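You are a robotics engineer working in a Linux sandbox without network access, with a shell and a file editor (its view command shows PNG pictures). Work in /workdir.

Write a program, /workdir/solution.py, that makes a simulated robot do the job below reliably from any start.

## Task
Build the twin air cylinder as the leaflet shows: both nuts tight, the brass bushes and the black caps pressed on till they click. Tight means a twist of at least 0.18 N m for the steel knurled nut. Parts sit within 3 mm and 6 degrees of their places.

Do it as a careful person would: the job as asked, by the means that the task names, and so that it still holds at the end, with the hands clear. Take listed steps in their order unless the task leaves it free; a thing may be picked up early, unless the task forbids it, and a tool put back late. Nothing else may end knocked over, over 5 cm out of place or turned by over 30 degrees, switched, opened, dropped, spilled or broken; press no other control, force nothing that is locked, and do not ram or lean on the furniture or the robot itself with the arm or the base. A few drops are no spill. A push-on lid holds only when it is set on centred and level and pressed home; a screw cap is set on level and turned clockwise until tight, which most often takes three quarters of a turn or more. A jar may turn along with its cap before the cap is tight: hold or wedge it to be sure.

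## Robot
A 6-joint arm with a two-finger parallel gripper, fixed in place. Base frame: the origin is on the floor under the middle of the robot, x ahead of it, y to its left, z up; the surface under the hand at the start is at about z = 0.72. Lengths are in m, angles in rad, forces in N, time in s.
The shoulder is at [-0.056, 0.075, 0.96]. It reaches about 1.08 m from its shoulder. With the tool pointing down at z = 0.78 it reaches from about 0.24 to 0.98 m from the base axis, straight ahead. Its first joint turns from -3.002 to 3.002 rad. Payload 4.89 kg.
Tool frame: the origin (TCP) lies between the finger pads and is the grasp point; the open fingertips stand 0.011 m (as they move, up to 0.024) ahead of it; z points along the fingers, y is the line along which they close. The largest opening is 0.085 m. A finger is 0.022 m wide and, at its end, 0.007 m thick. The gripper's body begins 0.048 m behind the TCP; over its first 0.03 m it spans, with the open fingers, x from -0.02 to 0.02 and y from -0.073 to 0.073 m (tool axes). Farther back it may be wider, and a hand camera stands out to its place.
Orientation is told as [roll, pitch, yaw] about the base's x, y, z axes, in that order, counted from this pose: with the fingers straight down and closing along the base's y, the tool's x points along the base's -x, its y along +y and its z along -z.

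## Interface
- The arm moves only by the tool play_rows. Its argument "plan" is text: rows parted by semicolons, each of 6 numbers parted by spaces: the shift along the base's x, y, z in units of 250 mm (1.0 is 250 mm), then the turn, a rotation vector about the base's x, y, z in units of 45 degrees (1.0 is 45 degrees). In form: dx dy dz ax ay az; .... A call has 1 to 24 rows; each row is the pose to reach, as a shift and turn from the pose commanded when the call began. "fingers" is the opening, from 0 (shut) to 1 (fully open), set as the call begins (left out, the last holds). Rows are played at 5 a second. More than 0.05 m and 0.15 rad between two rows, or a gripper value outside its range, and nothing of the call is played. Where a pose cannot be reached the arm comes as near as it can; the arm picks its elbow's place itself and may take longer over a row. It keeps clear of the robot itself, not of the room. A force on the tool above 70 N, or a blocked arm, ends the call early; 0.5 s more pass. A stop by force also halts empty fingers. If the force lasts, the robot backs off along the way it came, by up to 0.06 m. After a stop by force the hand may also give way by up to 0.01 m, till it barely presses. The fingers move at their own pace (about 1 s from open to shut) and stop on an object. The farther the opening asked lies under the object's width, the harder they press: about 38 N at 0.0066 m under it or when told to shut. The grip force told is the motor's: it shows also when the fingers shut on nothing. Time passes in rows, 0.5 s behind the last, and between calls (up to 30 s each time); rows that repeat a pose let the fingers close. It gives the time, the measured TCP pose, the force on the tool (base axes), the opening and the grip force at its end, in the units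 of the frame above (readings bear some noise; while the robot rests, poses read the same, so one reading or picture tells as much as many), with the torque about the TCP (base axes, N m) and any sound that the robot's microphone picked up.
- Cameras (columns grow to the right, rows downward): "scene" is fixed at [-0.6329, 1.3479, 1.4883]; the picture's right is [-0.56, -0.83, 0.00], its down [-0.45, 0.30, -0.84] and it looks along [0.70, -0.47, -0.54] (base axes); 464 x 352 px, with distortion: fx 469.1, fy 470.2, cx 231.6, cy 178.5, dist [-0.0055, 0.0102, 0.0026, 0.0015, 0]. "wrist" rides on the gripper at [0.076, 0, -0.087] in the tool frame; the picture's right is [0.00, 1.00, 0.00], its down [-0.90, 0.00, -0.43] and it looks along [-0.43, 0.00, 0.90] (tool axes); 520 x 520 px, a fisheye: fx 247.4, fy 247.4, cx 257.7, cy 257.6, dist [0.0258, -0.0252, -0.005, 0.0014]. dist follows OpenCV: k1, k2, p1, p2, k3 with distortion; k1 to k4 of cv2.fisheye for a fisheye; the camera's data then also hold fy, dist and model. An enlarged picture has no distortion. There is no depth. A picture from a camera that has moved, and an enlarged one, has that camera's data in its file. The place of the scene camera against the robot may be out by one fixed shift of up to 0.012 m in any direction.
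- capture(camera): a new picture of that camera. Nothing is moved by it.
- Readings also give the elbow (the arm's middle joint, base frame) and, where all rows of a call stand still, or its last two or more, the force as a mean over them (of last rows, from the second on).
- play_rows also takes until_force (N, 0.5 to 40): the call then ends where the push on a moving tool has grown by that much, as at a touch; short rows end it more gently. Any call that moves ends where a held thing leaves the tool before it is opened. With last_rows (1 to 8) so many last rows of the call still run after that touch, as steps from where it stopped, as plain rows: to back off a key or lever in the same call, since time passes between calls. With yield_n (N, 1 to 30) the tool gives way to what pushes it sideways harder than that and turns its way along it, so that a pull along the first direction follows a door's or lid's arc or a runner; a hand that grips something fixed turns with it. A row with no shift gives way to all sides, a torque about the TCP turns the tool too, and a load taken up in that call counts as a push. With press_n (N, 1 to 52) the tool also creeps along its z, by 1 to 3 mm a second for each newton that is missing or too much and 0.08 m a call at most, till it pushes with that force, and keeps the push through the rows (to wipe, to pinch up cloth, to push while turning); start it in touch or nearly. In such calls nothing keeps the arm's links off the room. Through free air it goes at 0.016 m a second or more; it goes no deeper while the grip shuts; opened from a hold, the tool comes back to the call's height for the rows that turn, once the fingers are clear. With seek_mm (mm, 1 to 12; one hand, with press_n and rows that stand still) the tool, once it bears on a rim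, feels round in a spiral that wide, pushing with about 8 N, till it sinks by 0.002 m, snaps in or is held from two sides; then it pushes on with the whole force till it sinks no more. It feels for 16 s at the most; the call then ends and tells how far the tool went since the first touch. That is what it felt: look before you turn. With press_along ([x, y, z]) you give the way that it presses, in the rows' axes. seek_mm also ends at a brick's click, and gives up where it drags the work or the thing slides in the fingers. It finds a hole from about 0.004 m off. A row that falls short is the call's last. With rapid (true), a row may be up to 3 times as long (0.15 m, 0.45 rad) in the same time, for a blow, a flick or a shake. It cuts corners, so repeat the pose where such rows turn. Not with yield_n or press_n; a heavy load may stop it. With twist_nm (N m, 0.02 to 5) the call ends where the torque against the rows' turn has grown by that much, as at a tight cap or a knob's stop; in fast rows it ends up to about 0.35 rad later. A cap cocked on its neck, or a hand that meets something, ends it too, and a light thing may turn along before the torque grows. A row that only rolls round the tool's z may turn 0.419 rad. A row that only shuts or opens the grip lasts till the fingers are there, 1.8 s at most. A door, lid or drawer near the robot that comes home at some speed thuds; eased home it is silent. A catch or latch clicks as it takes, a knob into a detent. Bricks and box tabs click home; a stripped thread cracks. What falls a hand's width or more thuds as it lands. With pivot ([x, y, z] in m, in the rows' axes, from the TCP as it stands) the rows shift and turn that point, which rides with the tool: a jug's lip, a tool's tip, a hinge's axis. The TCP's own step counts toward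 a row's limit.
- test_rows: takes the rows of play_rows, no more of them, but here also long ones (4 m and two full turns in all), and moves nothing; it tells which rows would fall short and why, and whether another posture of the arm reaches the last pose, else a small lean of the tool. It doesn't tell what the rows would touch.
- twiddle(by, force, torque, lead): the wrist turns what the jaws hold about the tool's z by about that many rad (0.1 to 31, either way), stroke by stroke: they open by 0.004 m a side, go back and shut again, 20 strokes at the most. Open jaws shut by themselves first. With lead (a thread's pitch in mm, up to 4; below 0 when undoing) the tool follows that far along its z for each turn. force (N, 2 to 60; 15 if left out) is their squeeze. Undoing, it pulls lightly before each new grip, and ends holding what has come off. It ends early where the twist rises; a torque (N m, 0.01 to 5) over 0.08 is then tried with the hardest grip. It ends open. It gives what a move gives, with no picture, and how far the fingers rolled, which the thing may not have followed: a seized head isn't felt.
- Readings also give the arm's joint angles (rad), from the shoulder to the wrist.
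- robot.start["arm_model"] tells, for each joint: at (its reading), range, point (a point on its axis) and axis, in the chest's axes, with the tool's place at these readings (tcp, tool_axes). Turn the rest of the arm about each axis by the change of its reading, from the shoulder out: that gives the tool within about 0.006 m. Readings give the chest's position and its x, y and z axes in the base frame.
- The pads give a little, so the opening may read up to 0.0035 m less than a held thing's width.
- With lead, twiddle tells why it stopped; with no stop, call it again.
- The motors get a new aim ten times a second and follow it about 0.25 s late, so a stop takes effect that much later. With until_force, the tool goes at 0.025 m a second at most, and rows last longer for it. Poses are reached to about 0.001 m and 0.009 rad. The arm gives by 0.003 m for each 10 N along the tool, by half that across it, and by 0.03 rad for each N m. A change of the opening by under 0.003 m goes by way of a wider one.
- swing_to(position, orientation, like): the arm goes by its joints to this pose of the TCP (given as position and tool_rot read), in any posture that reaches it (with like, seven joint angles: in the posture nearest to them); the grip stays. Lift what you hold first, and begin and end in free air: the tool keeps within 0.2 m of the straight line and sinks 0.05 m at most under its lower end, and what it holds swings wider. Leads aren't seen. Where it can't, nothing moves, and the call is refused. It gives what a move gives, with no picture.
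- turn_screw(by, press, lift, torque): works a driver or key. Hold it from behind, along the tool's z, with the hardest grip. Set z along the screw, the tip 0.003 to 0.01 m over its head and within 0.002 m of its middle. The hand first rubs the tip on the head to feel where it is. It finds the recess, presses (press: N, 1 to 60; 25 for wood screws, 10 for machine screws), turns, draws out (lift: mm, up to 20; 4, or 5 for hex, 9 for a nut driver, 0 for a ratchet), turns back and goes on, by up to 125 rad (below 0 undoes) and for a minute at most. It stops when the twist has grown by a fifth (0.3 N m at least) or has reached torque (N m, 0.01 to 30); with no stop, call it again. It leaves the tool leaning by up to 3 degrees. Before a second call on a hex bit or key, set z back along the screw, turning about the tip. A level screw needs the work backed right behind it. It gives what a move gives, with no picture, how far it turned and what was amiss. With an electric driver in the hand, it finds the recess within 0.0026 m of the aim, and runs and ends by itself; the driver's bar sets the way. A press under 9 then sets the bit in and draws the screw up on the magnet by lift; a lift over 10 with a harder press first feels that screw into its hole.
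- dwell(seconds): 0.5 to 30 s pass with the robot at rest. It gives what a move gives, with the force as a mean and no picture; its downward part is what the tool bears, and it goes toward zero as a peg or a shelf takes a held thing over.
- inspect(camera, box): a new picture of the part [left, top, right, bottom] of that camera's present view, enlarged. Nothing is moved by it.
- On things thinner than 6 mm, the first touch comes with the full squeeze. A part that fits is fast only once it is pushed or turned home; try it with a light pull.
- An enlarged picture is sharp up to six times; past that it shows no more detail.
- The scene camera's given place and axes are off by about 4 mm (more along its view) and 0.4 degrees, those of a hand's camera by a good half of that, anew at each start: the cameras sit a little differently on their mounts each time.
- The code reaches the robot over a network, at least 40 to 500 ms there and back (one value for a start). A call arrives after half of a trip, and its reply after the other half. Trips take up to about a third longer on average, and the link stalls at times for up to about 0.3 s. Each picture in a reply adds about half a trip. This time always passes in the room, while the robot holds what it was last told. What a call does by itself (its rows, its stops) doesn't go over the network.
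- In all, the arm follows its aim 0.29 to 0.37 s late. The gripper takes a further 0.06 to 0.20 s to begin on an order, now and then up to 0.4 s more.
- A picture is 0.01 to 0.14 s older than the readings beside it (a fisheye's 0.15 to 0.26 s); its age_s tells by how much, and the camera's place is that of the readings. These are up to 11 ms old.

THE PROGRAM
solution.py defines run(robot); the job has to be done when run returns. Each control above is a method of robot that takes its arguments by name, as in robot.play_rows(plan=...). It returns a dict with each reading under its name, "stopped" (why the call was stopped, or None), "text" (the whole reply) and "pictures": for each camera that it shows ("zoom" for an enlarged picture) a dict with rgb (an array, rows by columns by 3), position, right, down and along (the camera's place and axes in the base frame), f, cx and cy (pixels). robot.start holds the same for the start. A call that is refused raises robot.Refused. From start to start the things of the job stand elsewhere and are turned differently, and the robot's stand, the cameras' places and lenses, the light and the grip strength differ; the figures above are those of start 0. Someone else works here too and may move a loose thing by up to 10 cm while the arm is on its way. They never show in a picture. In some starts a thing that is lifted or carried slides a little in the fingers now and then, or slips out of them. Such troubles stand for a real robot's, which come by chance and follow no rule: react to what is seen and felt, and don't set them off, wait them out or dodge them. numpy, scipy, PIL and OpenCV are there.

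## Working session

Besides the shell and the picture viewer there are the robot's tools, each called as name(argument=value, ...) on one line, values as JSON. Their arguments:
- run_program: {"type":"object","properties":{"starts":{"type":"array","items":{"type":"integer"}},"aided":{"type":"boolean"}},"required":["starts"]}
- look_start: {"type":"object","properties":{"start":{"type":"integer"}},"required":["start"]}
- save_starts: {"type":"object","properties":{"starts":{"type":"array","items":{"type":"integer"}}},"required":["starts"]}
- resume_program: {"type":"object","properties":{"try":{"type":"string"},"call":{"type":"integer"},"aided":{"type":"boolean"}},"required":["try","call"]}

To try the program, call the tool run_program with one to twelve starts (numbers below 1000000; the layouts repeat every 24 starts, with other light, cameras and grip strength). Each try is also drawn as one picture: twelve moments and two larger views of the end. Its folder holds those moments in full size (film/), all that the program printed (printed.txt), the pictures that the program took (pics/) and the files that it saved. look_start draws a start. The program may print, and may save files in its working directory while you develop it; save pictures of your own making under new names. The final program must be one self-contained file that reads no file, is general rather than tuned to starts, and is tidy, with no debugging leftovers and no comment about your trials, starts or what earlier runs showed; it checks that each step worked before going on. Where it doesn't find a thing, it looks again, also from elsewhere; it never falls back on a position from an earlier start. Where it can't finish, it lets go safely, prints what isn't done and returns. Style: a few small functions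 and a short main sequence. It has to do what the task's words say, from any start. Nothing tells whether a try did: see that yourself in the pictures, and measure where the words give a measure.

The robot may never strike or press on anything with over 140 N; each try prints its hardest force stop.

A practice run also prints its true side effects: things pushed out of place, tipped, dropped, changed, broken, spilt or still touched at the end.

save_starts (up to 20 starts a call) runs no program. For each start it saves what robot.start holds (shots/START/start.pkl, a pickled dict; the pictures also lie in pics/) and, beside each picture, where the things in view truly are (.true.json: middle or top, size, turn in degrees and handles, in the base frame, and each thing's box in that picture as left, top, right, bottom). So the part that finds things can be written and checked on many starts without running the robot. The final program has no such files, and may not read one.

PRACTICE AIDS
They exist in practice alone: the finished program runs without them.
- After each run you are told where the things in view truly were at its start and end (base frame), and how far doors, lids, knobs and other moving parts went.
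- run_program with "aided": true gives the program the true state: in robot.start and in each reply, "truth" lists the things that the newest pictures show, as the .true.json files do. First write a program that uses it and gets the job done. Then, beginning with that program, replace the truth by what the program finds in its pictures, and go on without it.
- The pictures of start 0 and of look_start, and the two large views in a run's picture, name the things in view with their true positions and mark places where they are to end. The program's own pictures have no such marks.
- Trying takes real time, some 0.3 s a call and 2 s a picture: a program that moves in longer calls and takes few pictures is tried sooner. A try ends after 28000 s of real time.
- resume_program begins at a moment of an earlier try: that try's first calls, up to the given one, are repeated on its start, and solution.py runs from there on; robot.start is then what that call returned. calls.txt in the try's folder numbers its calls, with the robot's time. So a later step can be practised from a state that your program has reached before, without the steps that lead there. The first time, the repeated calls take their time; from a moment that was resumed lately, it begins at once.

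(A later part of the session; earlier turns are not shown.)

```bash
cd /workdir && cat src/e_steps.py
```

```text
# ---------------------------------------------------------------- picking up and putting down

@dataclass
class Grasp:
    tool: np.ndarray
    width: float
    opening: float
    hold: np.ndarray                # the thing's pose in the tool frame once the fingers have shut
    drop: float                     # the length of the way down to it
    via: np.ndarray = None          # where to put the thing down for a better grasp


def anchor_of(thing):
    """The point that the lowest corners of the fingers are to have between them."""
    if thing.upright:
        return apply(thing.pose, thing.kind.grip * UP)
    x, y, z = apply(thing.pose, np.clip((thing.kind.grip + thing.height) / 2, 19, 60) * UP)
    return np.array([x, y, max(thing.heights[0] + 3, z - 13)])


def closing_lines(thing):
    """The hand's headings in which it can take the thing, each with the thing's width."""
    if thing.same_all_round:
        return [(yaw, thing.kind.width) for yaw in ALL_ROUND]
    widths = {0: BASE.width} if thing.kind is BASE else {1: thing.kind.width, 2: thing.height}
    return [(bearing(thing.pose[:3, axis]) + side, width) for axis, width in widths.items()
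            for side in (-np.pi / 2, np.pi / 2) if abs(thing.pose[2, axis]) < 0.7 and width < 60]


def grasp_of(thing, yaw, width, lean, skew, cant, offset):
    """A grasp that leans about its closing line; a skew or canted one turns the thing as the fingers shut."""
    anchor, pose, closing = anchor_of(thing), thing.pose, spin(yaw)[:3, 1]
    anchor += closing * ((thing.middle - anchor) @ closing)
    if thing.same_all_round:
        pose = about(frame(anchor), spin(yaw + np.pi / 2 - bearing(pose[:3, 1]))) @ pose
    across = max([*pose[:3, :3].T, *-pose[:3, :3].T], key=closing.dot)
    pose = about(frame(anchor), frame(turn=np.cross(across, closing))) @ pose
    opening = min(85, width / np.cos(skew) + 28 * abs(np.tan(skew)) + (9 if cant or offset else 14))
    rise = 11 * (abs(np.sin(lean)) + np.cos(lean)) + (opening / 2 + 5) * abs(cant)
    pad = frame(anchor, yaw * UP) @ frame((offset, 0, rise))
    hand = tilt(lean) @ DOWNWARD @ frame((0, 0, 11 - fingertip(width)))
    misfit = about(frame((thing.middle - pad[:3, 3]) * UP), frame(turn=(cant, 0, 0))) @ spin(skew)
    return Grasp(pad @ misfit @ hand, width, opening, inv(pad @ hand) @ pose, thing.heights[1] - anchor[2] + 22)


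def shuts_on(thing, grasp):
    """Whether nothing of the thing keeps the fingers from shutting to the width."""
    return not thing.round or hand_shape(round(grasp.width) + 3).gap(apply(grasp.hold, thing.shape.skin)).min() > 0


def grasp_styles(thing):
    """Leans, skews, cants and offsets across the fingers, the simplest first."""
    leans = (0, 0.1, 0.2, 0.32, 0.45, 0.58, 0.7, 0.8, 0.9)
    if thing.kind in (HEAD, YOKE):
        skews, cants, reach, costs = (0, 0.2, 0.4, 0.6, 0.8)[:4 + (thing.kind is YOKE)], (0, 0.1, 0.2), 0.12, (1, 2, 8, 0.06)
    elif abs(thing.pose[2, 2]) < 0.9:
        skews, cants, reach, costs = (0, 0.2, 0.4), (0, 0.15, 0.3), 0.45, (1, 2, 3, 0.03)
    else:
        skews, cants, reach, costs = [0], [0], 0.45, (1, 2, 3, 0.03)
    styles = product(leans, skews, cants, [offset for offset in (0, 2, 8, 20, 45) if offset < reach * thing.length])
    return [list(product(*({-size, size} for size in style))) for style in sorted(styles, key=np.array(costs).dot)]


def ease(bench, tool, drop, opening, obstacles, roll=None):
    """How good it is to come down to this tool pose: much room and little turning; negative if there is no room."""
    links, over = bench.arm.links, raised(tool, drop)
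    room = bench.room([tool], opening, obstacles)
    if room >= 1.5:
        way = links.through([tool] + links.climb(over, bench.table + 200 - over[2, 3]), 16)
        room = min(room, bench.room(way, opening, obstacles, 1.5))
    turn = links.roll(tool) - (bench.arm.joints[-1] if roll is None else roll)
    return -1 if room < 1.5 else min(room, 14) + 0.4 * (6 - abs(turn))


def free_spots(bench, thing):
    """Places on the table that are roomy, near the thing and well within reach."""
    obstacles, links = bench.obstacles(thing), bench.arm.links
    spots = [spot for spot in lattice(np.r_[bench.centre[:2], bench.table], 600, 30).reshape(-1, 3)
             if bench.on_table(spot) and links.solve(frame(spot + 100 * UP) @ DOWNWARD)[0] > 60]
    wanted = 70 + np.ptp(thing.skin[:, :2], axis=0).max() / 2
    return sorted(spots, key=lambda spot: norm(spot - thing.middle) / 8 - min(wanted, norm((obstacles - spot)[:, :2], axis=1).min()))[:8]


def rests_for(kind, hold, tilts):
    """The resting poses, with these tilts, that a hand can give a thing that it holds so."""
    return [resting(kind, tilt(angle)) for angle in tilts if slant(tilt(angle) @ inv(hold)) > 2.24]


def righting(thing):
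    """The tilts to give the thing next: upright, or halfway there."""
    return [0] if slant(thing.pose) < 2.3 and abs(thing.pose[2, 1]) < 0.7 else [-np.pi / 2, np.pi / 2]


def can_be_righted(bench, thing, obstacles):
    grasps = (grasp_of(thing, *closing, lean, 0, 0, 0) for closing in closing_lines(thing) for lean in (-0.8, 0.8))
    return thing.upright or any(rests_for(thing.kind, grasp.hold, righting(thing))
                                and ease(bench, grasp.tool, grasp.drop, grasp.opening, obstacles) > 0 for grasp in grasps)


def free_place(bench, thing, spots, hold, tilts):
    """A pose at one of the spots and with one of the tilts in which the hand can leave the thing."""
    obstacles = bench.obstacles(thing)
    for spot, rest in product(spots, rests_for(thing.kind, hold, tilts)):
        poses = [frame(spot, yaw * UP) @ rest for yaw in ALL_ROUND]
        merits = np.array([ease(bench, pose @ inv(hold), 60, thing.kind.width + 14, obstacles)
                           if thing.shape.gap(apply(inv(pose), obstacles)).min() > 20 else -1 for pose in poses])
        for index in np.argsort(-merits):
            if merits[index] > 8 and can_be_righted(bench, Thing(thing.kind, poses[index]), obstacles):
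                return poses[index]
    return None


def plan_grasp(bench, thing):
    """A grasp for fitting; else one to stand the thing up, or to turn it halfway there; else one to get it out."""
    obstacles = np.vstack([bench.obstacles(thing), thing.skin[norm(thing.skin - anchor_of(thing), axis=1) > 55]])
    spots, lines = free_spots(bench, thing), closing_lines(thing)
    for tilts, styles in product((righting(thing), (np.pi / 2, -np.pi / 2, np.pi)), grasp_styles(thing)):
        lean, *misfits = np.abs(styles[0])
        usable = thing.upright and lean <= 0.35 * (thing.kind in (ROD, BASE)) and not any(misfits)
        grasps = [grasp_of(thing, *closing, *style) for closing in lines for style in styles]
        grasps = [grasp for grasp in grasps if rests_for(thing.kind, grasp.hold, tilts) and shuts_on(thing, grasp)]
        merits = np.array([ease(bench, grasp.tool, grasp.drop, grasp.opening, obstacles) for grasp in grasps])
        for index in np.argsort(-merits)[:min(8, np.count_nonzero(merits > 0))]:
            grasp = grasps[index]
            grasp.via = None if usable else free_place(bench, thing, spots, grasp.hold, tilts)
            if usable or grasp.via is not None:
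                return grasp
    raise Lost(thing, "cannot be grasped where it seems to be")


def look_closely(bench, thing):
    """Corrects the thing's pose, and makes sure that it does not lie the other way up."""
    view, slack, others = bench.look(thing.skin, 14), slack_on_table(thing, 6), bench.known(thing)
    flipped = Thing(thing.kind, thing.pose @ frame(thing.height * UP) @ tilt(np.pi))
    share = locate(thing, view, slack, others) or 0
    if thing.kind in ONE_WAY_UP and (locate(flipped, view, slack, others) or 0) > share + 0.08:
        thing.pose = flipped.pose
        raise Trouble(f"the {thing.kind.name} lies the other way up")
    if not share:
        raise Lost(thing)


def pick_up(bench, thing):
    if not thing.known:
        raise Lost(thing)
    arm, grasp, planned = bench.arm, plan_grasp(bench, thing), thing.pose
    bench.travel(raised(grasp.tool, grasp.drop), grasp.opening)
    look_closely(bench, thing)
    tool = thing.pose @ inv(planned) @ grasp.tool
    if bench.room([raised(tool, 2)], grasp.opening, bench.obstacles(thing), -99) < -1:
        raise Trouble(f"the {thing.kind.name} calls for another grasp")
    arm.settle(raised(tool, grasp.drop - 15))
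    if not arm.lower(tool) and (arm.pose - tool)[2, 3] > 2:
        raise Lost(thing)
    arm.grip(0)
    bench.held, bench.hold, bench.width = thing, inv(arm.pose) @ tool @ grasp.hold, grasp.width
    bench.hold[1, 3] = grasp.hold[1, 3]
    bench.check_hold()
    return grasp


def measure_hold(bench, also=()):
    """Looks how the thing sits in the fingers; the picture also covers the points given."""
    arm, thing = bench.arm, bench.held
    view = bench.look(np.vstack([apply(arm.pose @ bench.hold, thing.shape.skin), *also]), 12)
    pads = arm.pose @ frame((0, 0, 13))
    for slack in ((2, 0.5, 2, 0.005, 0.03, 0.005), (7, 0.5, 9, 0.005, 0.2, 0.005), (12, 0.5, 16, 0.005, 0.6, 0.005)):
        if (locate(thing, view, slack, axes=pads, enough=0.5) or 0) > 0.78:
            break
    bench.hold = inv(arm.pose) @ thing.pose
    return view


def let_go(bench, height):
    arm = bench.arm
    arm.grip(bench.width + 9)
    bench.held = None
    arm.lift(max(5, height - bench.lowest(arm.aim)))


def put_down(bench, pose):
    arm, thing = bench.arm, bench.held
    bench.travel(raised(pose, 30) @ inv(bench.hold))
    measure_hold(bench)
    arm.move(raised(pose, 10) @ inv(bench.hold), 10)
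    for _ in range(5):
        if arm.press(5, 3) < 1:
            break
    bench.put(thing, pose)
    let_go(bench, thing.heights[1] - bench.table + 15)


def take(bench, part):
    """Picks the part up as it is needed, by way of the table if it is far off or has fallen over."""
    for _ in range(5):
        grasp = pick_up(bench, part)
        bench.arm.lift(grasp.drop)
        bench.check_hold()
        if grasp.via is None:
            return
        put_down(bench, grasp.via)
    raise Trouble(f"no good grasp of the {part.kind.name} was found")


def workable(bench, pose):
    """Whether the upright hand can work all over a base that stands so."""
    facing = spin(bearing(pose[:3, 3])) @ DOWNWARD
    places = [*product(BORES, [0], (100, 280)), *product(TIES, [0], (150, 215))]
    obstacles = bench.obstacles()
    high = obstacles[obstacles[:, 2] > bench.table + 170]
    return bench.room([frame(place) @ facing for place in apply(pose, places)], 40, high) > 10


def base_shift(bench):
    """A short shift that takes the base to a roomy place within reach, and how high to carry it there."""
    base, obstacles = bench.base, bench.obstacles(bench.base)

    def gap(shift):
        return base.bulk.gap(apply(inv(frame(shift) @ base.pose), obstacles)).min()

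    for shift in sorted(lattice((0, 0, 0), 192, 12).reshape(-1, 3), key=lambda shift: norm(shift) / 2 - min(45, gap(shift))):
        if gap(shift) > 8 and bench.on_table(base.middle + shift) and workable(bench, frame(shift - 8 * unit(shift)) @ base.pose):
            for height in (4, 40):
                if min(gap(part + height * UP) for part in spaced(0.2 * shift, shift, 10)) > 8:
                    return shift, height
    raise Trouble("there is no free place within reach for the base")


def bring_base_near(bench):
    arm, base = bench.arm, bench.base
    if workable(bench, base.pose):
        return
    shift, height = base_shift(bench)
    grasp = pick_up(bench, base)
    low = arm.pose
    arm.play(arm.links.through([low, raised(low, height), raised(frame(shift) @ low, height), frame(shift) @ low], 4))
    bench.put(base, frame(shift) @ base.pose)
    let_go(bench, grasp.drop + 10)
    if not bench.check(base, slack_on_table(base, 8)):
        raise Lost(base)


# ---------------------------------------------------------------- fitting

PITCH = 1.25
SLEEVE_RELEASE = 102        # a sleeve is let go once its foot is inside the barrel
THREAD_START = 128.5        # a nut rests here before it is turned


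def check_assembly(bench):
    """Corrects the assembly's pose by its topmost plate."""
    plate = bench.face(bench.base)
    if locate(plate, bench.look(plate.skin, 14), slack_on_table(plate, 5), bench.known()) == 0:
        raise Lost(bench.base)
    bench.put(bench.base, raised(plate.pose, -plate.kind.level))


def over_seat(bench, part, hold, depth, roll=None):
    """The turn of the part on its seat that leaves the hand the most room."""
    turns = [spin(yaw) for yaw in (ALL_ROUND if part.round else EITHER_WAY)]
    seat, obstacles = raised(bench.seat(part), depth - part.kind.level), bench.obstacles(part)
    return max(turns, key=lambda turn: ease(bench, seat @ turn @ inv(hold), part.kind.entry + 35 - depth,
                                            part.kind.width + 9, obstacles, roll))


def line_up(bench, part, depth):
    """Brings the held part just over the place where it goes in."""
    arm, kind = bench.arm, part.kind
    turn = over_seat(bench, part, bench.hold, depth, -2.4 if kind is NUT else None)
    bench.travel(raised(bench.seat(part) @ turn, kind.entry - kind.level + 35) @ inv(bench.hold))
    check_assembly(bench)
    guide = {ROD: BARREL, SLEEVE: ROD, YOKE: ROD, CAP: ROD}.get(kind)
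    guides = [other for other in bench.all(guide) if part.seat in (0, other.seat)]
    view = measure_hold(bench, [other.skin[other.shape.skin[:, 2] > other.height - 25] for other in guides])
    shifts = [(other.pose - bench.seat(other))[:3, 3] for other in guides
              if locate(other, view, (3, 3, 0, 0, 0, 0), bench.known())]
    goal = frame(np.mean(shifts or [np.zeros(3)], axis=0)) @ raised(bench.seat(part) @ turn, kind.entry - kind.level)
    arm.move(raised(goal, 9) @ inv(bench.hold), 15)
    for height in (4, 5.5, 4, 5.5):
        arm.settle(raised(goal, height) @ inv(bench.hold))
        if apart(arm.pose @ bench.hold, goal) < 0.6:
            break


def height_held(bench):
    bench.check_hold()
    return (bench.arm.pose @ bench.hold)[2, 3] - bench.table


def sink(bench, part, depth):
    """Lets the held part down with a light push till it rests at that depth; where it sticks, it feels round."""
    arm, seeks = bench.arm, 2
    for _ in range(20):
        left = height_held(bench) - depth
        if part.kind is SLEEVE and left < 2:
            return
        if arm.press(8 if part.kind is HEAD else 6, int(np.clip(left / 2.4 - 1, 2, 24))) < 0.7:
            if arm.clicked or height_held(bench) - depth < 2.5:
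                return
            if not seeks:
                break
            arm.press(8, 2, seek_mm=2)
            seeks -= 1
    raise Trouble(f"the {part.kind.name} stopped {height_held(bench) - depth:.1f} mm over its seat")


def press_till_click(bench, part):
    """Pushes harder, also with a higher grip in case the fingertips bear on something."""
    arm = bench.arm
    for force, higher in ((12, 0), (20, 2.5)):
        if not arm.clicked:
            if higher:
                arm.grip(bench.width + 5)
                arm.lift(higher)
                arm.grip(0)
                bench.hold[2, 3] += higher
            arm.press(force, 5)
            arm.press(2, 10)
    if not arm.clicked:
        raise Trouble(f"the {part.kind.name} did not click")


def start_thread(bench):
    arm = bench.arm
    axis = frame((arm.pose @ bench.hold)[:3, 3])
    arm.play([about(axis, spin(-angle)) @ arm.aim for angle in spaced(0.14, 3, 0.14)], press_n=5, twist_nm=0.15)


def look_on_guide(bench, part, enough):
    """Looks for the part on its seat and over it, and notes where it is; returns its height over the seat."""
    arm, kind, seat = bench.arm, part.kind, bench.seat(part)
    if kind is SLEEVE or apart(arm.pose, seat) > 15:
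        steep = (frame(np.r_[seat[:2, 3], bench.table + 215], yaw * UP) @ DOWNWARD @ frame((-35, 0, 0)) for yaw in ALL_ROUND)
        bench.travel(max(steep, key=lambda tool: ease(bench, tool, 0, 40, bench.obstacles(part))))
    arm.play([arm.aim])
    guesses = [Thing(kind, raised(seat, height)) for height in spaced(65 * (kind is SLEEVE), kind.entry - kind.level, 7)]
    view = bench.look(np.vstack([Thing(kind, seat).skin, guesses[-1].skin]), 14)
    shares = {guess: locate(guess, view, (2, 2, 4, 0, 0, 0.03 * (not part.round)), bench.known(part), enough=enough)
              for guess in guesses}
    found = [guess for guess in guesses if shares[guess] and (part.round or view.has_colour(guess))]
    covers_piston = kind is SLEEVE and view.share_of("shaded brass", apply(seat, ring(0, 9.5, 0, 60)[0])) < 0.055
    bench.put(part, max(found, key=shares.get).pose if found else seat, known=bool(found or covers_piston))
    return (part.pose - seat)[2, 3] if part.known else np.inf


def fit(bench, part):
    arm, kind = bench.arm, part.kind
    depth = {SLEEVE: SLEEVE_RELEASE, NUT: THREAD_START}.get(kind, kind.level)
    if bench.held or not bench.on_guide(part):
        if not bench.held:
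            take(bench, part)
        arm.clicked = False
        line_up(bench, part, depth)
    elif part.pose[2, 3] > bench.table + depth + 2 or kind in (BUSH, CAP) and not arm.clicked:
        pick_up(bench, part)
    if bench.held:
        sink(bench, part, depth)
        if kind in (BUSH, CAP):
            press_till_click(bench, part)
        if kind is NUT:
            start_thread(bench)
        let_go(bench, 140 if kind is BARREL else 182)
        if look_on_guide(bench, part, enough=0.7 if kind is SLEEVE else 0.58) > (10 if kind is NUT else 6 if kind is SLEEVE else 2):
            raise Lost(part)
        if kind in (BUSH, CAP) and not arm.clicked:
            raise Trouble(f"the {kind.name} came loose again")
    if kind is NUT:
        run_down(bench, part)
    part.fitted, arm.clicked = True, False
    bench.put(part, bench.seat(part))


# ---------------------------------------------------------------- the nuts

def nut_grasp(bench, nut, roll):
    tool = frame(nut.pose[:3, 3] + 32 * UP) @ DOWNWARD
    return tool @ spin(roll - bench.arm.links.roll(tool))


def nut_gap(bench, nut):
    """How far the nut is seen to be over the head."""
    if not bench.check(nut, (2, 2, 3, 0, 0, 0)):
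        raise Lost(nut)
    return (nut.pose - bench.seat(nut))[2, 3]


def reach_for_nut(bench, nut):
    tool = nut_grasp(bench, nut, np.clip(bench.arm.joints[-1], -2.7, 2.7))
    bench.travel(raised(tool, 55), NUT.width + 8)
    nut_gap(bench, nut)
    tool[:3, 3] = nut_grasp(bench, nut, 0)[:3, 3]
    bench.arm.move(raised(tool, 22), 15)
    bench.arm.settle(raised(tool, 16))
    if not bench.arm.lower(tool):
        raise Trouble("the fingers do not get round the nut")


def stroke(bench, nut, turn, step, opening, **options):
    """Winds the open hand back, shuts it and turns the nut clockwise; tells whether the twist rose."""
    arm, start = bench.arm, nut_grasp(bench, nut, -2.7)
    arm.play([start @ spin(angle) for angle in spaced(arm.links.roll(arm.aim) + 2.7, 0, 0.4)], rapid=True)
    arm.grip(opening)
    return arm.play([raised(arm.aim @ spin(angle), -PITCH * angle / (2 * np.pi)) for angle in spaced(0, turn, step)[1:]], **options)


def run_down(bench, nut):
    """Screws the nut down to the head, but no further: one nut alone would lever the head up."""
    reach_for_nut(bench, nut)
    snug = False
    for _ in range(14):
        gap = nut_gap(bench, nut)
        if gap < -2.5:
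            break
        if gap < (1.8 if snug else 0.45):
            bench.arm.lift(60)
            return
        push = {"press_n": 5} if gap > 7 else {}
        snug = stroke(bench, nut, min(5.4, (gap - 0.15) * 2 * np.pi / PITCH), 0.4, NUT.width - 4, twist_nm=0.15, **push)
        bench.arm.grip(NUT.width + 5)
    raise Trouble("the nut does not run down its thread")


def tighten(bench, nut):
    arm = bench.arm
    reach_for_nut(bench, nut)
    for _ in range(6):
        tight = stroke(bench, nut, 2.4, 0.1, 0, twist_nm=0.23)
        if tight:
            arm.play([arm.aim @ spin(angle) for angle in spaced(0.05, 0.35, 0.05)])
        arm.grip(NUT.width + 5)
        if tight and abs(nut_gap(bench, nut)) < 1.8:
            arm.lift(60)
            return
    raise Trouble("the nut does not get tight")


# ---------------------------------------------------------------- the job

def rise(bench, height):
    """Opens an empty hand a little and takes the hand straight up."""
    arm = bench.arm
    if not bench.held:
        arm.grip(arm.opening + 6)
    arm.play(arm.links.through(arm.links.climb(arm.pose, max(5, height - bench.lowest(arm.pose))), 11))


def set_aside(bench):
    """Puts down what the hand holds."""
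    thing = bench.held
    thing.pose = bench.arm.pose @ bench.hold
    place = free_place(bench, thing, free_spots(bench, thing), bench.hold, (0, np.pi / 2, -np.pi / 2, np.pi))
    if place is None:
        raise Trouble(f"there is no place to put the {thing.kind.name} down")
    put_down(bench, place)


def recover(bench, trouble, afresh):
    """Backs off, and looks for whatever was lost."""
    lost = getattr(trouble, "thing", None)
    if bench.held and not bench.holding():
        lost, bench.held = bench.held, None
        lost.pose = bench.arm.pose @ bench.hold
    if lost:
        lost = bench.base if lost.fitted else lost
        bench.put(lost, lost.pose, known=False)
    last_seen = lost.pose if lost and lost.pose is not None else bench.arm.pose
    rise(bench, 187)
    if lost in bench.parts and apart(last_seen, bench.seat(lost)) < 60:
        look_on_guide(bench, lost, enough=0.72)
    search(bench, last_seen[:3, 3], lost)
    if bench.held and afresh:
        set_aside(bench)


def persist(bench, step, *arguments):
    """Does the step, and recovers and tries again if it goes wrong."""
    trouble = None
    for failures in range(12):
        try:
            if trouble:
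                print(f"Trying again: {trouble}")
                recover(bench, trouble, afresh=failures % 2 == 0)
            return step(bench, *arguments)
        except NotFound:
            raise
        except (Trouble, bench.arm.robot.Refused) as latest:
            trouble = latest
    raise trouble


def withdraw(bench):
    """Puts down what the hand still holds and takes the hand clear."""
    if bench.holding():
        rise(bench, 187)
        set_aside(bench)
    bench.held = None
    rise(bench, 240)


def run(robot):
    bench, tight = Bench(robot), False
    try:
        find_leaflet(bench)
        persist(bench, search)
        persist(bench, calibrate)
        persist(bench, bring_base_near)
        for kind in PARTS:
            for part in bench.all(kind):
                persist(bench, fit, part)
            if kind is NUT:
                first, second = bench.all(NUT)
                for nut in (second, first, second):
                    persist(bench, tighten, nut)
                tight = True
        print("The cylinder is built.")
    except (Trouble, robot.Refused) as trouble:
        undone = [part.kind.name for part in bench.parts if not part.fitted] + ["tightening the nuts"] * (not tight)
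        print(f"Stopped: {trouble}. Not done: {', '.join(undone)}.")
    try:
        withdraw(bench)
    except (Trouble, robot.Refused) as trouble:
        print(f"The hand may not be clear: {trouble}")
```

```bash
cd /workdir && cat src/a_shapes.py
```

```text
"""Builds the twin air cylinder. Lengths are in mm; poses are 4x4 matrices in the base frame."""
from dataclasses import dataclass
from functools import cache, cached_property
from itertools import product

import cv2
import numpy as np
from numpy.linalg import inv, norm
from scipy.spatial.transform import Rotation


# ---------------------------------------------------------------- geometry

UP = np.array([0.0, 0.0, 1.0])
DOWNWARD = np.diag([-1.0, 1.0, -1.0, 1.0])
ALL_ROUND = np.linspace(0, 2 * np.pi, 24, endpoint=False)
EITHER_WAY = np.array([0, np.pi])


class Trouble(Exception):
    """A step did not work."""


class NotFound(Trouble):
    """A thing is nowhere to be seen."""


class Lost(Trouble):
    """A thing is not where it was thought to be."""

    def __init__(self, thing, state="is not where it should be"):
        super().__init__(f"the {thing.kind.name} {state}")
        self.thing = thing


def frame(place=(0, 0, 0), turn=(0, 0, 0)):
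    pose = np.eye(4)
    pose[:3, :3] = cv2.Rodrigues(np.array(turn, float))[0]
    pose[:3, 3] = place
    return pose


def spin(angle):
    return frame(turn=angle * UP)


def tilt(angle):
    return frame(turn=(0, angle, 0))


def about(axes, motion):
    """The motion, given in those axes, in the base frame."""
    return axes @ motion @ inv(axes)


def raised(pose, height):
    return frame(height * UP) @ pose


def apply(pose, points):
    return np.asarray(points, float) @ pose[:3, :3].T + pose[:3, 3]


def turn_between(first, second):
    return Rotation.from_matrix(second[:3, :3] @ first[:3, :3].T).as_rotvec()


def heading(pose):
    return np.arctan2(pose[1, 0] - pose[0, 1], pose[0, 0] + pose[1, 1])


def bearing(vector):
    return np.arctan2(vector[1], vector[0])


def slant(pose):
    """The angle between the pose's z axis and the upward direction."""
    return np.arccos(np.clip(pose[2, 2], -1, 1))


def apart(first, second):
    return norm(first[:2, 3] - second[:2, 3])


def unit(vectors):
    return vectors / np.maximum(norm(vectors, axis=-1, keepdims=True), 1e-9)


def wrapped(angle):
    return (angle + np.pi) % (2 * np.pi) - np.pi


def spaced(start, end, step):
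    return np.linspace(start, end, 1 + int(np.ceil(norm(np.subtract(end, start)) / step)))


def lattice(middle, radius, step):
    """A level square of points, as rows by columns."""
    steps = np.arange(step / 2 - radius, radius, step)
    return np.dstack(np.meshgrid(steps, steps, [0])) + middle


def ring(x, radius, z, count):
    angle = np.linspace(0, 2 * np.pi, count, endpoint=False)
    outward = np.c_[np.cos(angle), np.sin(angle), np.zeros(count)]
    return radius * outward + (x, 0, z), np.cross(UP, outward)


def line(start, end):
    points = spaced(start, end, 2.5)
    return points, np.tile(unit(np.subtract(end, start)), (len(points), 1))


class Shape:
    """A solid of boxes (low corner, high corner), and of posts and holes (x, [(radius, z), ...])."""

    def __init__(self, boxes=(), posts=(), holes=()):
        self.boxes = [np.sort(np.array(box, float), axis=0) for box in boxes]
        self.posts = [(x, np.array(profile, float)) for x, profile in posts]
        self.holes = [(x, np.array(profile, float)) for x, profile in holes]

    def gap(self, points):
        """About how far the points are outside the solid, with its holes filled."""
        x, y, z = np.moveaxis(points, -1, 0)
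        gaps = []
        for low, high in self.boxes:
            beyond = np.maximum(low - points, points - high)
            gaps.append(norm(np.maximum(beyond, 0), axis=-1) + np.minimum(beyond.max(-1), 0))
        for middle, profile in self.posts:
            radius, height = profile.T
            sideways = np.hypot(x - middle, y) - np.interp(z, height, radius)
            gaps.append(np.maximum(sideways, np.maximum(height[0] - z, z - height[-1])))
        return np.min(gaps, axis=0)

    def hides(self, points, eye):
        """Which of the points the solid hides from the eye."""
        steps = np.r_[0.3, 0.7, 1.2, 2:30:1.5, 30:240:4]
        steps = np.minimum(steps, norm(eye - points, axis=1)[:, None] - 30)
        rays = points[:, None] + unit(eye - points)[:, None] * steps[..., None]
        solid = self.gap(rays) < -0.01
        for middle, profile in self.holes:
            bore = np.interp(rays[..., 2], profile[:, 1], profile[:, 0], 0, 0)
            solid &= np.hypot(rays[..., 0] - middle, rays[..., 1]) >= bore
        return solid.any(1)

    def edges(self, eye):
        """Points on the edges and outlines that the eye sees, with their directions."""
        found = [ring(x, radius, z, int(24 + 2 * radius))
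                 for x, profile in self.posts + self.holes for radius, z in profile]
        for x, profile in self.posts:
            for ((radius, low), (next_radius, high)), side in product(zip(profile, profile[1:]), (-1, 1)):
                away = np.hypot(eye[0] - x, eye[1])
                if radius == next_radius and away > radius:
                    angle = np.arctan2(eye[1], eye[0] - x) + side * np.arccos(radius / away)
                    foot = np.array([x + radius * np.cos(angle), radius * np.sin(angle), 0])
                    found.append(line(foot + low * UP, foot + high * UP))
        for low, high in self.boxes:
            for side, z in product((low, high), (low[2], high[2])):
                found.append(line((low[0] + 4, side[1], z), (high[0] - 4, side[1], z)))
                found.append(line((side[0], low[1] + 4, z), (side[0], high[1] - 4, z)))
        points, directions = (np.vstack(column) for column in zip(*found))
        seen = ~self.hides(points, eye)
        return points[seen], directions[seen]

    @cached_property
    def skin(self):
        """Points all over the solid."""
        points = [list(product(*(spaced(a, b, max(7, (b - a) / 30)) for a, b in box.T))) for box in self.boxes]
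        for x, profile in self.posts:
            radius, height = profile.T
            points += [ring(x, np.interp(z, height, radius), z, 12)[0]
                       for z in np.r_[height, spaced(height[0], height[-1], 12)]]
        points = np.vstack(points)
        return points[self.gap(points) > -0.5]

    @cached_property
    def corners(self):
        return np.vstack([list(product(*box.T)) for box in self.boxes])


def slab(length, width, height):
    return [((-length / 2, -width / 2, 0), (length / 2, width / 2, height))]


def drilled(places, *profile):
    return [(x, profile) for x in places]


def fingertip(opening):
    """How far the fingertips stand ahead of the TCP."""
    return np.interp(opening, (0, 21, 35, 45, 55, 70, 85), (24, 24, 23, 21.7, 19.8, 16.2, 11))


@cache
def hand_shape(opening):
    """The gripper with its camera, in the tool frame."""
    half, tip = opening / 2, fingertip(opening)
    boxes = [((-20, -70, -95), (20, 70, -48)), ((-40, -40, -200), (40, 40, -72)),
             ((-62, -18, -120), (-38, 18, -70)), ((38, -17, -130), (104, 17, -82))]
    for side in (-1, 1):
        for width, thickness, back, front in ((11, 8, 38, 0), (8, 15, 38, 4), (20, 24, 60, 32),
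                                              (15, 38, 72, 36), (15, 48, 72, 50)):
            boxes.append(((-width, side * half, tip - back), (width, side * (half + thickness), tip - front)))
    return Shape(boxes)


# ---------------------------------------------------------------- the parts

@dataclass(frozen=True, eq=False)
class Kind:
    name: str
    colour: str
    shape: Shape
    width: float = 0        # between the fingers
    grip: float = 0         # height of the fingertips over its foot
    seats: tuple = (0,)     # its places along the base
    level: float = 0        # height of its foot once it is fitted
    entry: float = 0        # height of its foot where it first meets the assembly
    bulk: Shape = None      # the room it may take up, if that is more than its shape


BORES, TIES, RACK_HOLES = (-26, 26), (-76, 76), (-35, 35)
TIE_RODS = [(x, [(4, 24), (4, 129), (3, 130)]) for x in TIES]

LEAFLET = Kind("leaflet", "any", Shape([((-210, 0, -2), (210, 305, 0)), ((-200, 10, -7), (200, 295, -1)),
                                         ((-203, 10, 0), (203, 99, 0.1)), ((-203, 187, 0), (203, 276, 0.1)),
                                         ((53, 33, 0.1), (193, 77, 0.2))]))
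BASE = Kind("base", "any", Shape(slab(190, 58, 24), TIE_RODS, drilled(BORES, (15.3, 16), (15.3, 22.5), (16.8, 24))),
            width=29, grip=17, bulk=Shape(slab(190, 58, 24) + slab(66, 94, 20), TIE_RODS))
RACK = Kind("rack", "any", Shape(slab(140, 60, 30), holes=drilled(RACK_HOLES, (13, 29), (14, 30))))
BARREL = Kind("barrel", "grey", Shape([], [(0, [(14.5, 0), (15, 0.5), (15, 89.5), (14.5, 90)])],
                                      drilled([0], (13.8, 0), (13, 0.8), (13, 89.2), (13.8, 90))),
              width=30, grip=64, seats=BORES, level=16, entry=24)
ROD = Kind("piston rod", "any", Shape([], [(0, [(11.6, 0), (12.6, 1), (12.6, 13), (11.6, 14), (6, 14.01),
                                                (6, 133.5), (5.5, 134), (4, 134.01), (4, 155), (3, 156)])]),
           width=12, grip=108, seats=BORES, level=16, entry=106)
SLEEVE = Kind("sleeve", "pale", Shape([], [(0, [(9.8, 0), (11, 1.2), (11, 28.8), (9.8, 30)])],
                                      drilled([0], (8, 0), (6.5, 1.5), (6.5, 28.5), (8, 30))),
              width=22, grip=12, seats=BORES, level=30, entry=172)
HEAD = Kind("head", "blue", Shape(slab(190, 42, 20), [], drilled(TIES, (6, 0), (4.5, 1.5), (4.5, 19.2), (5.3, 20))
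                                  + drilled(BORES, (16.8, 0), (15.3, 1.5), (15.3, 5), (9.2, 5.01), (9.2, 19.2), (10, 20))),
            width=42, grip=4, level=101, entry=172)
NUT = Kind("nut", "pale", Shape([], [(0, [(9, 0), (9, 5), (12.4, 5.01), (13.4, 6), (13.4, 19), (12.4, 20)])],
                                drilled([0], (5.6, 0), (4.4, 1.2), (4.4, 20))),
           width=28, grip=6, seats=TIES, level=121, entry=130)
BUSH = Kind("bush", "brass", Shape([], [(0, [(8, 0), (9, 1), (9, 12), (12.5, 12.01), (12.5, 23), (11.5, 24)])],
                                   drilled([0], (7.6, 0), (6.4, 1.2), (6.4, 24))),
            width=25, grip=15.5, seats=BORES, level=109, entry=172)
YOKE = Kind("yoke", "red", Shape(slab(84, 26, 12), [], drilled(BORES, (5.8, 0), (4.6, 1.2), (4.6, 10.8), (5.8, 12))),
            width=26, grip=3, level=150, entry=172)
CAP = Kind("cap", "black", Shape([], [(0, [(11, 0), (11, 15), (8, 19)])], drilled([0], (5.4, 0), (4.2, 1.2), (4.2, 10))),
           width=22, grip=4, seats=BORES, level=162, entry=172)
PARTS = (BARREL, ROD, SLEEVE, HEAD, NUT, BUSH, YOKE, CAP)       # in the leaflet's order
ONE_WAY_UP = (HEAD, NUT, BUSH, CAP)


@dataclass(eq=False)
class Thing:
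    kind: Kind
    pose: np.ndarray = None
    seat: float = 0
    known: bool = False         # whether the pose can be relied on
    fitted: bool = False
    propped: bool = False       # whether it lies with one end on something
    view: object = None         # the picture in which it was found

    @property
    def shape(self):
        return self.kind.shape

    @property
    def bulk(self):
        return self.kind.bulk or self.kind.shape

    @property
    def height(self):
        return self.shape.skin[:, 2].max()

    @property
    def length(self):
        return np.ptp(self.shape.skin, axis=0).max()

    @property
    def middle(self):
        return apply(self.pose, self.height / 2 * UP)

    @property
    def heights(self):
        """Those of its lowest and highest points."""
        return self.skin[:, 2].min(), self.skin[:, 2].max()

    @property
    def skin(self):
        return apply(self.pose, self.bulk.skin)

    @property
    def round(self):
        return not self.shape.boxes

    @property
    def upright(self):
        return slant(self.pose) < 0.3

    @property
    def same_all_round(self):
        return self.round and abs(self.pose[2, 2]) > 0.9


def resting(kind, turn):
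    """The pose, turned like this, in which a part lies on the origin."""
    pose = frame(-Thing(kind, turn).middle) @ turn
    return raised(pose, -Thing(kind, pose).heights[0])


def ways_to_rest(kind, fallen):
    turns = [np.eye(4)]
    if fallen and kind in PARTS:
        turns.append(tilt(np.pi / 2 + 0.055 * (kind is ROD)) if Thing(kind).round else frame(turn=(np.pi / 2, 0, 0)))
        turns += [tilt(np.pi)] * (kind in ONE_WAY_UP)
    return [resting(kind, turn) for turn in turns]
```

```bash
cd /workdir && cat src/b_vision.py src/c_arm.py
```

```text
# ---------------------------------------------------------------- pictures

def camera_pose(picture):
    axes = np.array([picture["right"], picture["down"], picture["along"]]).T
    return frame(1000 * np.array(picture["position"]), Rotation.from_matrix(axes).as_rotvec())


def sample(image, pixels):
    """The image's values at the pixels (an array of rows of points), 0 outside it."""
    return cv2.remap(image, np.clip(pixels, -9, 9999).astype(np.float32), None, cv2.INTER_LINEAR)


def edge_field(image):
    """Each pixel's edge direction as a doubled angle: length 1 on an edge, near 0 on a plain face."""
    dx, dy = (cv2.Scharr(image, cv2.CV_32F, *order, scale=1 / 32) for order in ((1, 0), (0, 1)))
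    power = (dx * dx + dy * dy).sum(2)
    grain = max(1.0, 9 * np.percentile(power[power > 1e-4], 35)) if power.max() > 1e-4 else 1.0
    return np.dstack([(dx * dx - dy * dy).sum(2), 2 * (dx * dy).sum(2)]) / (power + grain)[..., None], grain


def doubled(normals):
    return np.stack([normals[..., 0] ** 2 - normals[..., 1] ** 2, 2 * normals[..., 0] * normals[..., 1]], -1)


class View:
    """A picture with its camera's pose and the solids (shape, pose) of the hand that may hide things."""

    def __init__(self, picture, pose, screens=()):
        self.picture, self.pose, self.screens = picture, pose, list(screens)
        self.rgb = np.asarray(picture["rgb"], np.float32)
        self.size = np.array(self.rgb.shape[1::-1])
        if picture.get("model") == "fisheye":
            self.size[1] = picture["cy"] + 0.15 * picture["f"]      # the fingers fill the rest
        self.image = cv2.GaussianBlur(16 * np.sqrt(self.rgb + 10), (0, 0), 0.8)
        self.field, grain = edge_field(self.image)
        self.grain = np.sqrt(grain)

    def project(self, points):
        return project(self.picture, apply(inv(self.pose), points))

    def scale(self, point):
        """Pixels for each mm at that point."""
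        return norm(self.project(point + self.pose[:3, 0]) - self.project(point))

    def shows(self, points):
        pixels = self.project(points)
        inside = ((pixels > 3) & (pixels < self.size - 4)).all(-1)
        return inside & (unit(points - self.pose[:3, 3]) @ self.pose[:3, 2] > 0.52)

    def edges(self, thing, others=()):
        """The thing's edge points and directions, in its own frame, that this view should show."""
        eye = self.pose[:3, 3]
        points, directions = thing.shape.edges(apply(inv(thing.pose), eye))
        placed = apply(thing.pose, points)
        seen = self.shows(placed)
        for shape, pose in self.screens + [(other.shape, other.pose) for other in others if other is not thing]:
            if seen.any():
                seen[seen] = ~shape.hides(apply(inv(pose), placed[seen]), apply(inv(pose), eye))
        return points[seen], directions[seen]

    def share_of(self, colour, points):
        """The share of the points that are seen in that colour."""
        red, green, blue = sample(self.rgb, self.project(points)[None])[0].T + 4
        grey = (blue > 0.7 * red) & (blue < 1.5 * red)
        dark = green < 0.58 * np.percentile(self.rgb[::8, ::8, 1], 75)
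        tests = {"any": True, "red": red > 1.7 * green, "blue": blue > 1.6 * red, "brass": blue < 0.68 * red,
                 "shaded brass": blue < 0.58 * red, "grey": grey, "black": grey & dark, "pale": grey & ~dark}
        return np.mean(tests[colour])

    def has_colour(self, thing):
        points = thing.shape.skin
        upper = points[points[:, 2] > 0.5 * thing.height] * (0.8, 0.8, 1)
        return self.share_of(thing.kind.colour, apply(thing.pose, upper)) > 0.45

    def trace(self, points, directions):
        """The pixels of edge points and the normals of their edges."""
        pixels = self.project(points)
        return pixels, unit(self.project(points + 0.1 * directions) - pixels)[..., ::-1] * (1, -1)

    def nearest_edges(self, pixels, normals, span):
        """How far along each normal a true edge lies, and how much to trust it (0 for none)."""
        steps = np.arange(-np.ceil(span) - 1, np.ceil(span) + 1.1, 0.5)
        across = pixels[:, None] + normals[:, None] * steps[:, None]
        along = (normals[:, ::-1] * (1, -1))[:, None]
        profile = sum(sample(self.image, across + k * along) for k in (-1.5, 0, 1.5)) / 3
        slope = norm(profile[:, 2:] - profile[:, :-2], axis=2)
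        before, here, after = slope[:, :-2], slope[:, 1:-1], slope[:, 2:]
        aligned = (sample(self.field, across[:, 2:-2]) * doubled(normals)[:, None]).sum(2) > 0.4
        merit = ((here > before) & (here >= after) & aligned) * np.sqrt(here) * np.exp(-2 * (steps[2:-2] / span) ** 2)
        best = np.arange(len(pixels)), merit.argmax(1)
        bend = np.minimum(before[best] - 2 * here[best] + after[best], -1e-6)
        offsets = steps[2:-2][best[1]] + np.clip(0.25 * (before[best] - after[best]) / bend, -0.3, 0.3)
        return offsets, (merit[best] > 0) * np.minimum(here[best] / (5 * self.grain), 1)


def project(lens, points):
    """The pixels of points given in the camera's frame."""
    flat = points[..., :2] / np.maximum(points[..., 2:], 1.0)
    radius = np.maximum(norm(flat, axis=-1, keepdims=True), 1e-9)
    if lens.get("model") == "fisheye":
        angle = np.arctan(radius)
        flat = flat * angle * np.polyval([*lens["dist"][::-1], 1], angle ** 2) / radius
    elif "dist" in lens:
        flat = flat * (1 + lens["dist"][0] * radius ** 2 + lens["dist"][1] * radius ** 4)
    return flat * (lens["f"], lens.get("fy", lens["f"])) + (lens["cx"], lens["cy"])


def nudge(twist):
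    """A shift (first three numbers) and a turn (last three)."""
    return frame(twist[:3], twist[3:])


def edge_equations(view, pose, edges, span, movers):
    """Linear equations for small twists, in the movers' axes, that bring model edges onto true ones."""
    points, directions = apply(pose, edges[0]), edges[1] @ pose[:3, :3].T
    pixels, normals = view.trace(points, directions)
    reach = max(2.0, span * view.scale(points.mean(0)))
    offsets, trust = view.nearest_edges(pixels, normals, reach)
    slopes = [((view.project(apply(about(mover, nudge(twist)), points)) - pixels) * normals).sum(1) / 1e-4
              for mover in movers for twist in 1e-4 * np.eye(6)]
    return np.transpose(slopes), offsets, trust, np.full(len(points), reach / 4)


def solve(equations, give, so_far=0):
    """Robust least squares, with the equations that it meets; give tells how far each unknown may stray."""
    slopes, offsets, trust, tolerance = (np.concatenate(column) for column in zip(*equations))
    slopes, change = slopes * give, np.zeros(len(give))
    for softness in (4, 2, 1, 1, 1):
        weight = trust / (1 + ((offsets - slopes @ change) / (softness * tolerance)) ** 2) / (2 * tolerance) ** 2
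        change = np.linalg.solve((slopes.T * weight) @ slopes + np.eye(len(give)),
                                 (slopes.T * weight) @ offsets - so_far / np.maximum(give, 1e-9))
    return change * give, (trust > 0) & (abs(offsets - slopes @ change) < 2 * tolerance)


def snap(view, pose, edges, axes, slack):
    """The best few of a grid of poses, within the slack along and about each of the axes."""
    points, directions = (column[::1 + len(column) // 200] for column in edges)
    arms = [norm(np.cross(apply(inv(axes) @ pose, points), axis), axis=1) for axis in np.eye(3)]
    lever, scale = np.r_[1, 1, 1, np.percentile(arms, 80, axis=1)], view.scale(apply(pose, points.mean(0)))
    step = max(0.6, 1.2 / scale)
    while np.prod(2 * np.floor(slack * lever / step) + 1) > 3000:
        step *= 1.15
    grid = np.array(list(product(*(range(-most, most + 1) for most in np.int32(slack * lever / step)))))
    poses = about(axes, np.array([nudge(twist) for twist in grid * step / lever])) @ pose
    turns = poses[:, :3, :3].transpose(0, 2, 1)
    pixels, normals = view.trace(points @ turns + poses[:, None, :3, 3], directions @ turns)
    field = cv2.GaussianBlur(view.field, (0, 0), 0.45 * step * scale)
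    order = np.argsort(-(sample(field, pixels) * doubled(normals)).sum((1, 2)))
    for _ in range(8):
        if len(order):
            yield poses[order[0]]
            order = order[abs(grid[order] - grid[order[0]]).max(1) > max(1, 1.5 / step)]


def refine(view, pose, edges, axes, give):
    """The share of the edges that are really there, and the pose that fits them best."""
    total = np.zeros(6)
    for span in (1.5, 0.8, 0.4, 0.3):
        twist, found = solve([edge_equations(view, pose, edges, span, [axes])], give, total)
        pose, total = about(axes, nudge(twist)) @ pose, total + twist
    points = apply(pose, edges[0])
    patches = np.round(view.project(points) / view.scale(points.mean(0)) / 4) @ (1, 1j)
    return (found.mean() + len(set(patches[found])) / len(set(patches))) / 2, pose


def locate(thing, view, slack, others=(), axes=None, enough=0.58):
    """Corrects the thing's pose. Returns the share of its edges found: 0 for too few, None if it is hidden."""
    axes, slack = frame(thing.middle) if axes is None else axes, np.array(slack, float)
    edges = view.edges(thing, others)
    if len(edges[0]) < 20:
        return None
    share, pose = refine(view, thing.pose, edges, axes, slack)
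    for start in snap(view, thing.pose, edges, axes, slack):
        edges = view.edges(Thing(thing.kind, start), [other for other in others if other is not thing])
        if len(edges[0]) >= 20:
            rival = refine(view, start, edges, axes, slack)
            share, pose = rival if rival[0] > share + 0.03 else (share, pose)
        if not 0.35 < share < 0.8:
            break
    if share < enough:
        return 0
    thing.pose = pose
    return share


def fit_mount(thing, views, others):
    """Refines a standing thing's pose together with the camera's; returns the camera's correction."""
    correction, give = np.eye(4), np.array([5, 5, 5, 0, 0, 0.05, 3, 3, 3, 0.01, 0.01, 0.01])
    edges = [view.edges(thing, others) for view in views]
    for span in (6, 4, 3, 2, 1.2, 0.8, 0.5, 0.4):
        twists, found = solve([edge_equations(view, thing.pose, seen, span, [thing.pose, view.pose])
                               for view, seen in zip(views, edges)], give)
        thing.pose, correction = thing.pose @ nudge(twists[:6]), correction @ inv(nudge(twists[6:]))
        for view in views:
            view.pose = view.pose @ inv(nudge(twists[6:]))
    return correction, found.mean()


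class Chart:
    """A picture redrawn from straight above, level by level, to search for outlines."""

    def __init__(self, view, middle, radius):
        self.view, self.middle, self.radius, self.levels = view, middle, radius, {}

    def level(self, cell, height):
        if (cell, height) not in self.levels:
            spots = lattice(self.middle + height * UP, self.radius, 8 * cell)
            pixels, shown = (cv2.resize(np.float32(values), None, fx=8, fy=8)
                             for values in (self.view.project(spots), self.view.shows(spots)))
            self.levels[cell, height] = edge_field(sample(self.view.image, pixels))[0] * (shown > 0.99)[..., None]
        return self.levels[cell, height]

    def match(self, cell, points, directions):
        """How well these edges fit at each place."""
        size = round(2 * self.radius / cell)
        total = np.zeros((size, size), np.float32)
        for (x, y, z), normal in zip(np.int32(np.round(points / cell)), unit(directions[:, 1::-1] * (1, -1))):
            window = self.level(cell, z * cell)[max(0, y):size + min(0, y), max(0, x):size + min(0, x)]
            total[max(0, -y):size - max(0, y), max(0, -x):size - max(0, x)] += cv2.transform(window, doubled(normal)[None])
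        return total / len(points)

    def guesses(self, kind, rest):
        """Where a thing of this kind may be that rests this way, likeliest first."""
        points, directions = kind.shape.edges(apply(inv(rest), 600 * UP))
        outline = apply(rest, points)[:, :2]
        span = norm(outline, axis=1).max()
        cell = 1.5 if span < 50 else 3 if span < 150 else 6
        chosen = np.flatnonzero(abs(directions @ rest[2, :3]) < 0.9)
        chosen = np.sort(chosen[np.unique(np.round(outline[chosen] / cell), axis=0, return_index=True)[1]])
        points, directions = (column[chosen[::1 + len(chosen) // 80]] for column in (points, directions))
        sweep = 0.01 if Thing(kind, rest).same_all_round else np.pi if abs(rest[2, 2]) > 0.9 else 2 * np.pi
        poses = [spin(yaw) @ rest for yaw in np.arange(0, sweep, 1.6 * cell / span)]
        best, which = 0, 0
        for index, pose in enumerate(poses):
            score = self.match(cell, apply(pose, points), directions @ pose[:3, :3].T)
            best, which = np.maximum(best, score), np.where(score > best, index, which)
        peaks = (best > (0.3 if kind is LEAFLET else 0.48)) & (best == cv2.dilate(best, np.ones((15, 15))))
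        found = sorted(zip(best[peaks], lattice(self.middle, self.radius, cell)[peaks], which[peaks]), key=lambda peak: -peak[0])
        return [(score, Thing(kind, frame(place) @ poses[index])) for score, place, index in found]


# ---------------------------------------------------------------- the arm

class Linkage:
    """The arm's links, to tell beforehand whether a pose is reached and where the links then are."""

    def __init__(self, start):
        model = start["arm_model"]
        point, axis = 1000 * np.array(model["point"]), np.array(model["axis"])
        self.shoulder = 1000 * np.array(start["chest position"]) + point[0]
        self.upper = norm(np.cross(point[3] - point[1], axis[1]))
        self.fore = norm(np.cross(point[4] - point[3], axis[1]))
        self.side = (point[5] - point[0]) @ axis[1]
        self.wrist = abs((point[6] - point[5]) @ axis[5])
        self.hand = (1000 * np.array(model["tcp"]) - point[5]) @ axis[6]

    def solve(self, pose):
        """The reach to spare, the first and last joints' angles and the links as (end, end, radius)."""
        centre = pose[:3, 3] - self.hand * pose[:3, 2]
        x, y, _ = centre - self.shoulder
        pan = np.arctan2(y, x) - np.arcsin(min(1, self.side / np.hypot(x, y)))
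        ahead, left = spin(pan)[:3, :2].T
        link = unit(np.cross(pose[:3, 2], left))
        roll = np.arctan2(pose[:3, 1] @ link, -pose[:3, 0] @ link)
        wrist = centre - self.wrist * link - self.side * left
        span = wrist - self.shoulder
        bend = (self.upper ** 2 + span @ span - self.fore ** 2) / (2 * self.upper * norm(span))
        rise = np.arctan2(span[2], span @ ahead) + np.arccos(np.clip(bend, -1, 1))
        elbow = self.shoulder + self.upper * (np.cos(rise) * ahead + np.sin(rise) * UP)
        aside = self.side * left
        links = [(self.shoulder + aside, elbow + aside, 60), (elbow + aside, elbow, 70),
                 (elbow, wrist + 20 * unit(wrist - elbow), 50), (wrist - 20 * left, wrist + aside, 54),
                 (wrist + aside - 20 * link, centre, 54), (centre - 20 * pose[:3, 2], centre + 80 * pose[:3, 2], 52)]
        return min(self.upper + self.fore - norm(span), span @ ahead - 150), pan, roll, links

    def roll(self, pose):
        return self.solve(pose)[2]

    def drawn_in(self, pose, spare):
        """The pose, shifted toward the robot as far as is needed to have that much reach to spare."""
        inward = unit((self.shoulder - pose[:3, 3]) * (1, 1, 0))
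        shifted = (frame(distance * inward) @ pose for distance in range(0, 500, 5))
        return next((nearer for nearer in shifted if self.solve(nearer)[0] > spare), pose)

    def climb(self, pose, height):
        """Poses from this one upward, along the edge of the reach where need be."""
        return [pose] + [self.drawn_in(raised(pose, rise), 5) for rise in spaced(0, max(0, height), 32)[1:]]

    def through(self, corners, step=40):
        return [pose for start, end in zip(corners, corners[1:]) if not np.allclose(start, end)
                for pose in self.between(start, end, step)]

    def between(self, start, end, step=40):
        """Poses along the straight way, turning the way that the last joint allows."""
        ends = []
        for pose in (start, end):
            _, pan, roll, _ = self.solve(pose)
            yaw = pan - roll + wrapped(heading(pose @ DOWNWARD) - pan + roll)
            ends.append(np.r_[pose[:3, 3], turn_between(spin(yaw) @ DOWNWARD, pose), yaw])
        change = ends[1] - ends[0]
        count = int(max(norm(change[:3]) / step, (norm(change[3:6]) + abs(change[6])) / 0.14)) + 1
        return [frame(row[:3], row[3:6]) @ spin(row[6]) @ DOWNWARD for row in np.linspace(*ends, count + 1)[1:]]


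class Arm:
    """The robot's controls. It keeps the measured pose and the commanded one (the aim)."""

    def __init__(self, robot):
        self.robot, self.links = robot, Linkage(robot.start)
        self.lens = robot.start["pictures"]["wrist"]
        self.clicked = False
        self.note(robot.start)
        self.mount = inv(self.pose) @ camera_pose(self.lens)
        self.told_axes = self.mount[:3, :3]

    def note(self, reply, goal=None):
        """Takes in a reply; tells whether the move ended at the push or twist that it was to end at."""
        turn = Rotation.from_euler("xyz", reply["tool_rot"]).as_rotvec()
        self.pose = self.aim = frame(1000 * np.array(reply["position"]), turn) @ DOWNWARD
        self.opening, self.joints = 1000 * reply["grip_width"], reply["joint angles"]
        self.force = np.array(reply.get("mean force", reply["wrist_force"]))
        heard, stopped = str(reply.get("heard")), reply.get("stopped")
        self.clicked = "pop" not in heard and (self.clicked or "snap" in heard or "click" in heard)
        if stopped and "asked" not in stopped:
            raise Trouble(stopped)
        if not stopped and goal is not None and norm((goal - self.pose)[:3, 3]) < 5:
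            self.aim = goal
        return bool(stopped)

    def play(self, poses, opening=None, **options):
        if opening is not None:
            options["fingers"] = float(np.clip(opening / 85, 0, 1))
        for first in range(0, len(poses), 24):
            batch = poses[first:first + 24]
            if first and self.aim is not poses[first - 1]:
                self.move(poses[first - 1])
            rows = [np.r_[(pose - self.aim)[:3, 3] / 250, turn_between(self.aim, pose) / (np.pi / 4)] for pose in batch]
            plan = "; ".join(" ".join(f"{number:.6f}" for number in row) for row in rows)
            if self.note(self.robot.play_rows(plan=plan, **options), None if "press_n" in options else batch[-1]):
                return True
        return False

    def move(self, pose, step=40, **options):
        return self.play(self.links.between(self.aim, pose, step), **options)

    def lift(self, height):
        self.move(raised(self.aim, height), 14)

    def settle(self, pose):
        """Takes up a pose that is close by, whatever the aim was before."""
        angles = Rotation.from_matrix((pose @ DOWNWARD)[:3, :3]).as_euler("xyz")
        self.note(self.robot.swing_to(position=(pose[:3, 3] / 1000).tolist(), orientation=angles.tolist(),
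                                      like=self.joints), pose)

    def lower(self, pose, force=7):
        """Moves slowly to the pose; tells whether it got there without meeting anything."""
        self.play([self.aim] * 3)
        free = self.force
        for _ in range(5):
            if not self.move(pose, 5, until_force=force):
                return True
            self.play([raised(self.aim, -1)] * 4)
            if norm(self.force - free) > 1.5:
                break
        return False

    def grip(self, opening):
        self.play([self.aim], opening)

    def press(self, force, rows, **options):
        """Pushes down; returns how far the tool sank."""
        before = self.pose
        self.play([self.aim] * rows, press_n=force, press_along=[0, 0, -1], **options)
        return (before - self.pose)[2, 3]

    def look(self, points=None, margin=8):
        """A picture of the hand's camera, enlarged around the points if some are given."""
        if points is None:
            picture = self.robot.capture(camera="wrist")["pictures"]["wrist"]
        else:
            size = min(self.lens["rgb"].shape[:2])
            pixels = np.clip(project(self.lens, apply(inv(self.pose @ self.mount), points)), 0, size)
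            half = np.clip(np.ptp(pixels, axis=0).max() / 2 + margin, size / 12, size / 3)
            middle = np.clip((pixels.min(0) + pixels.max(0)) / 2, half, size - half)
            box = np.r_[middle - half, middle + half].round().tolist()
            picture = self.robot.inspect(camera="wrist", box=box)["pictures"]["zoom"]
        self.pose = self.pose.copy()
        self.pose[:3, :3] = camera_pose(picture)[:3, :3] @ self.told_axes.T
        return View(picture, self.pose @ self.mount, [(hand_shape(round(self.opening) + 1), self.pose)])
```

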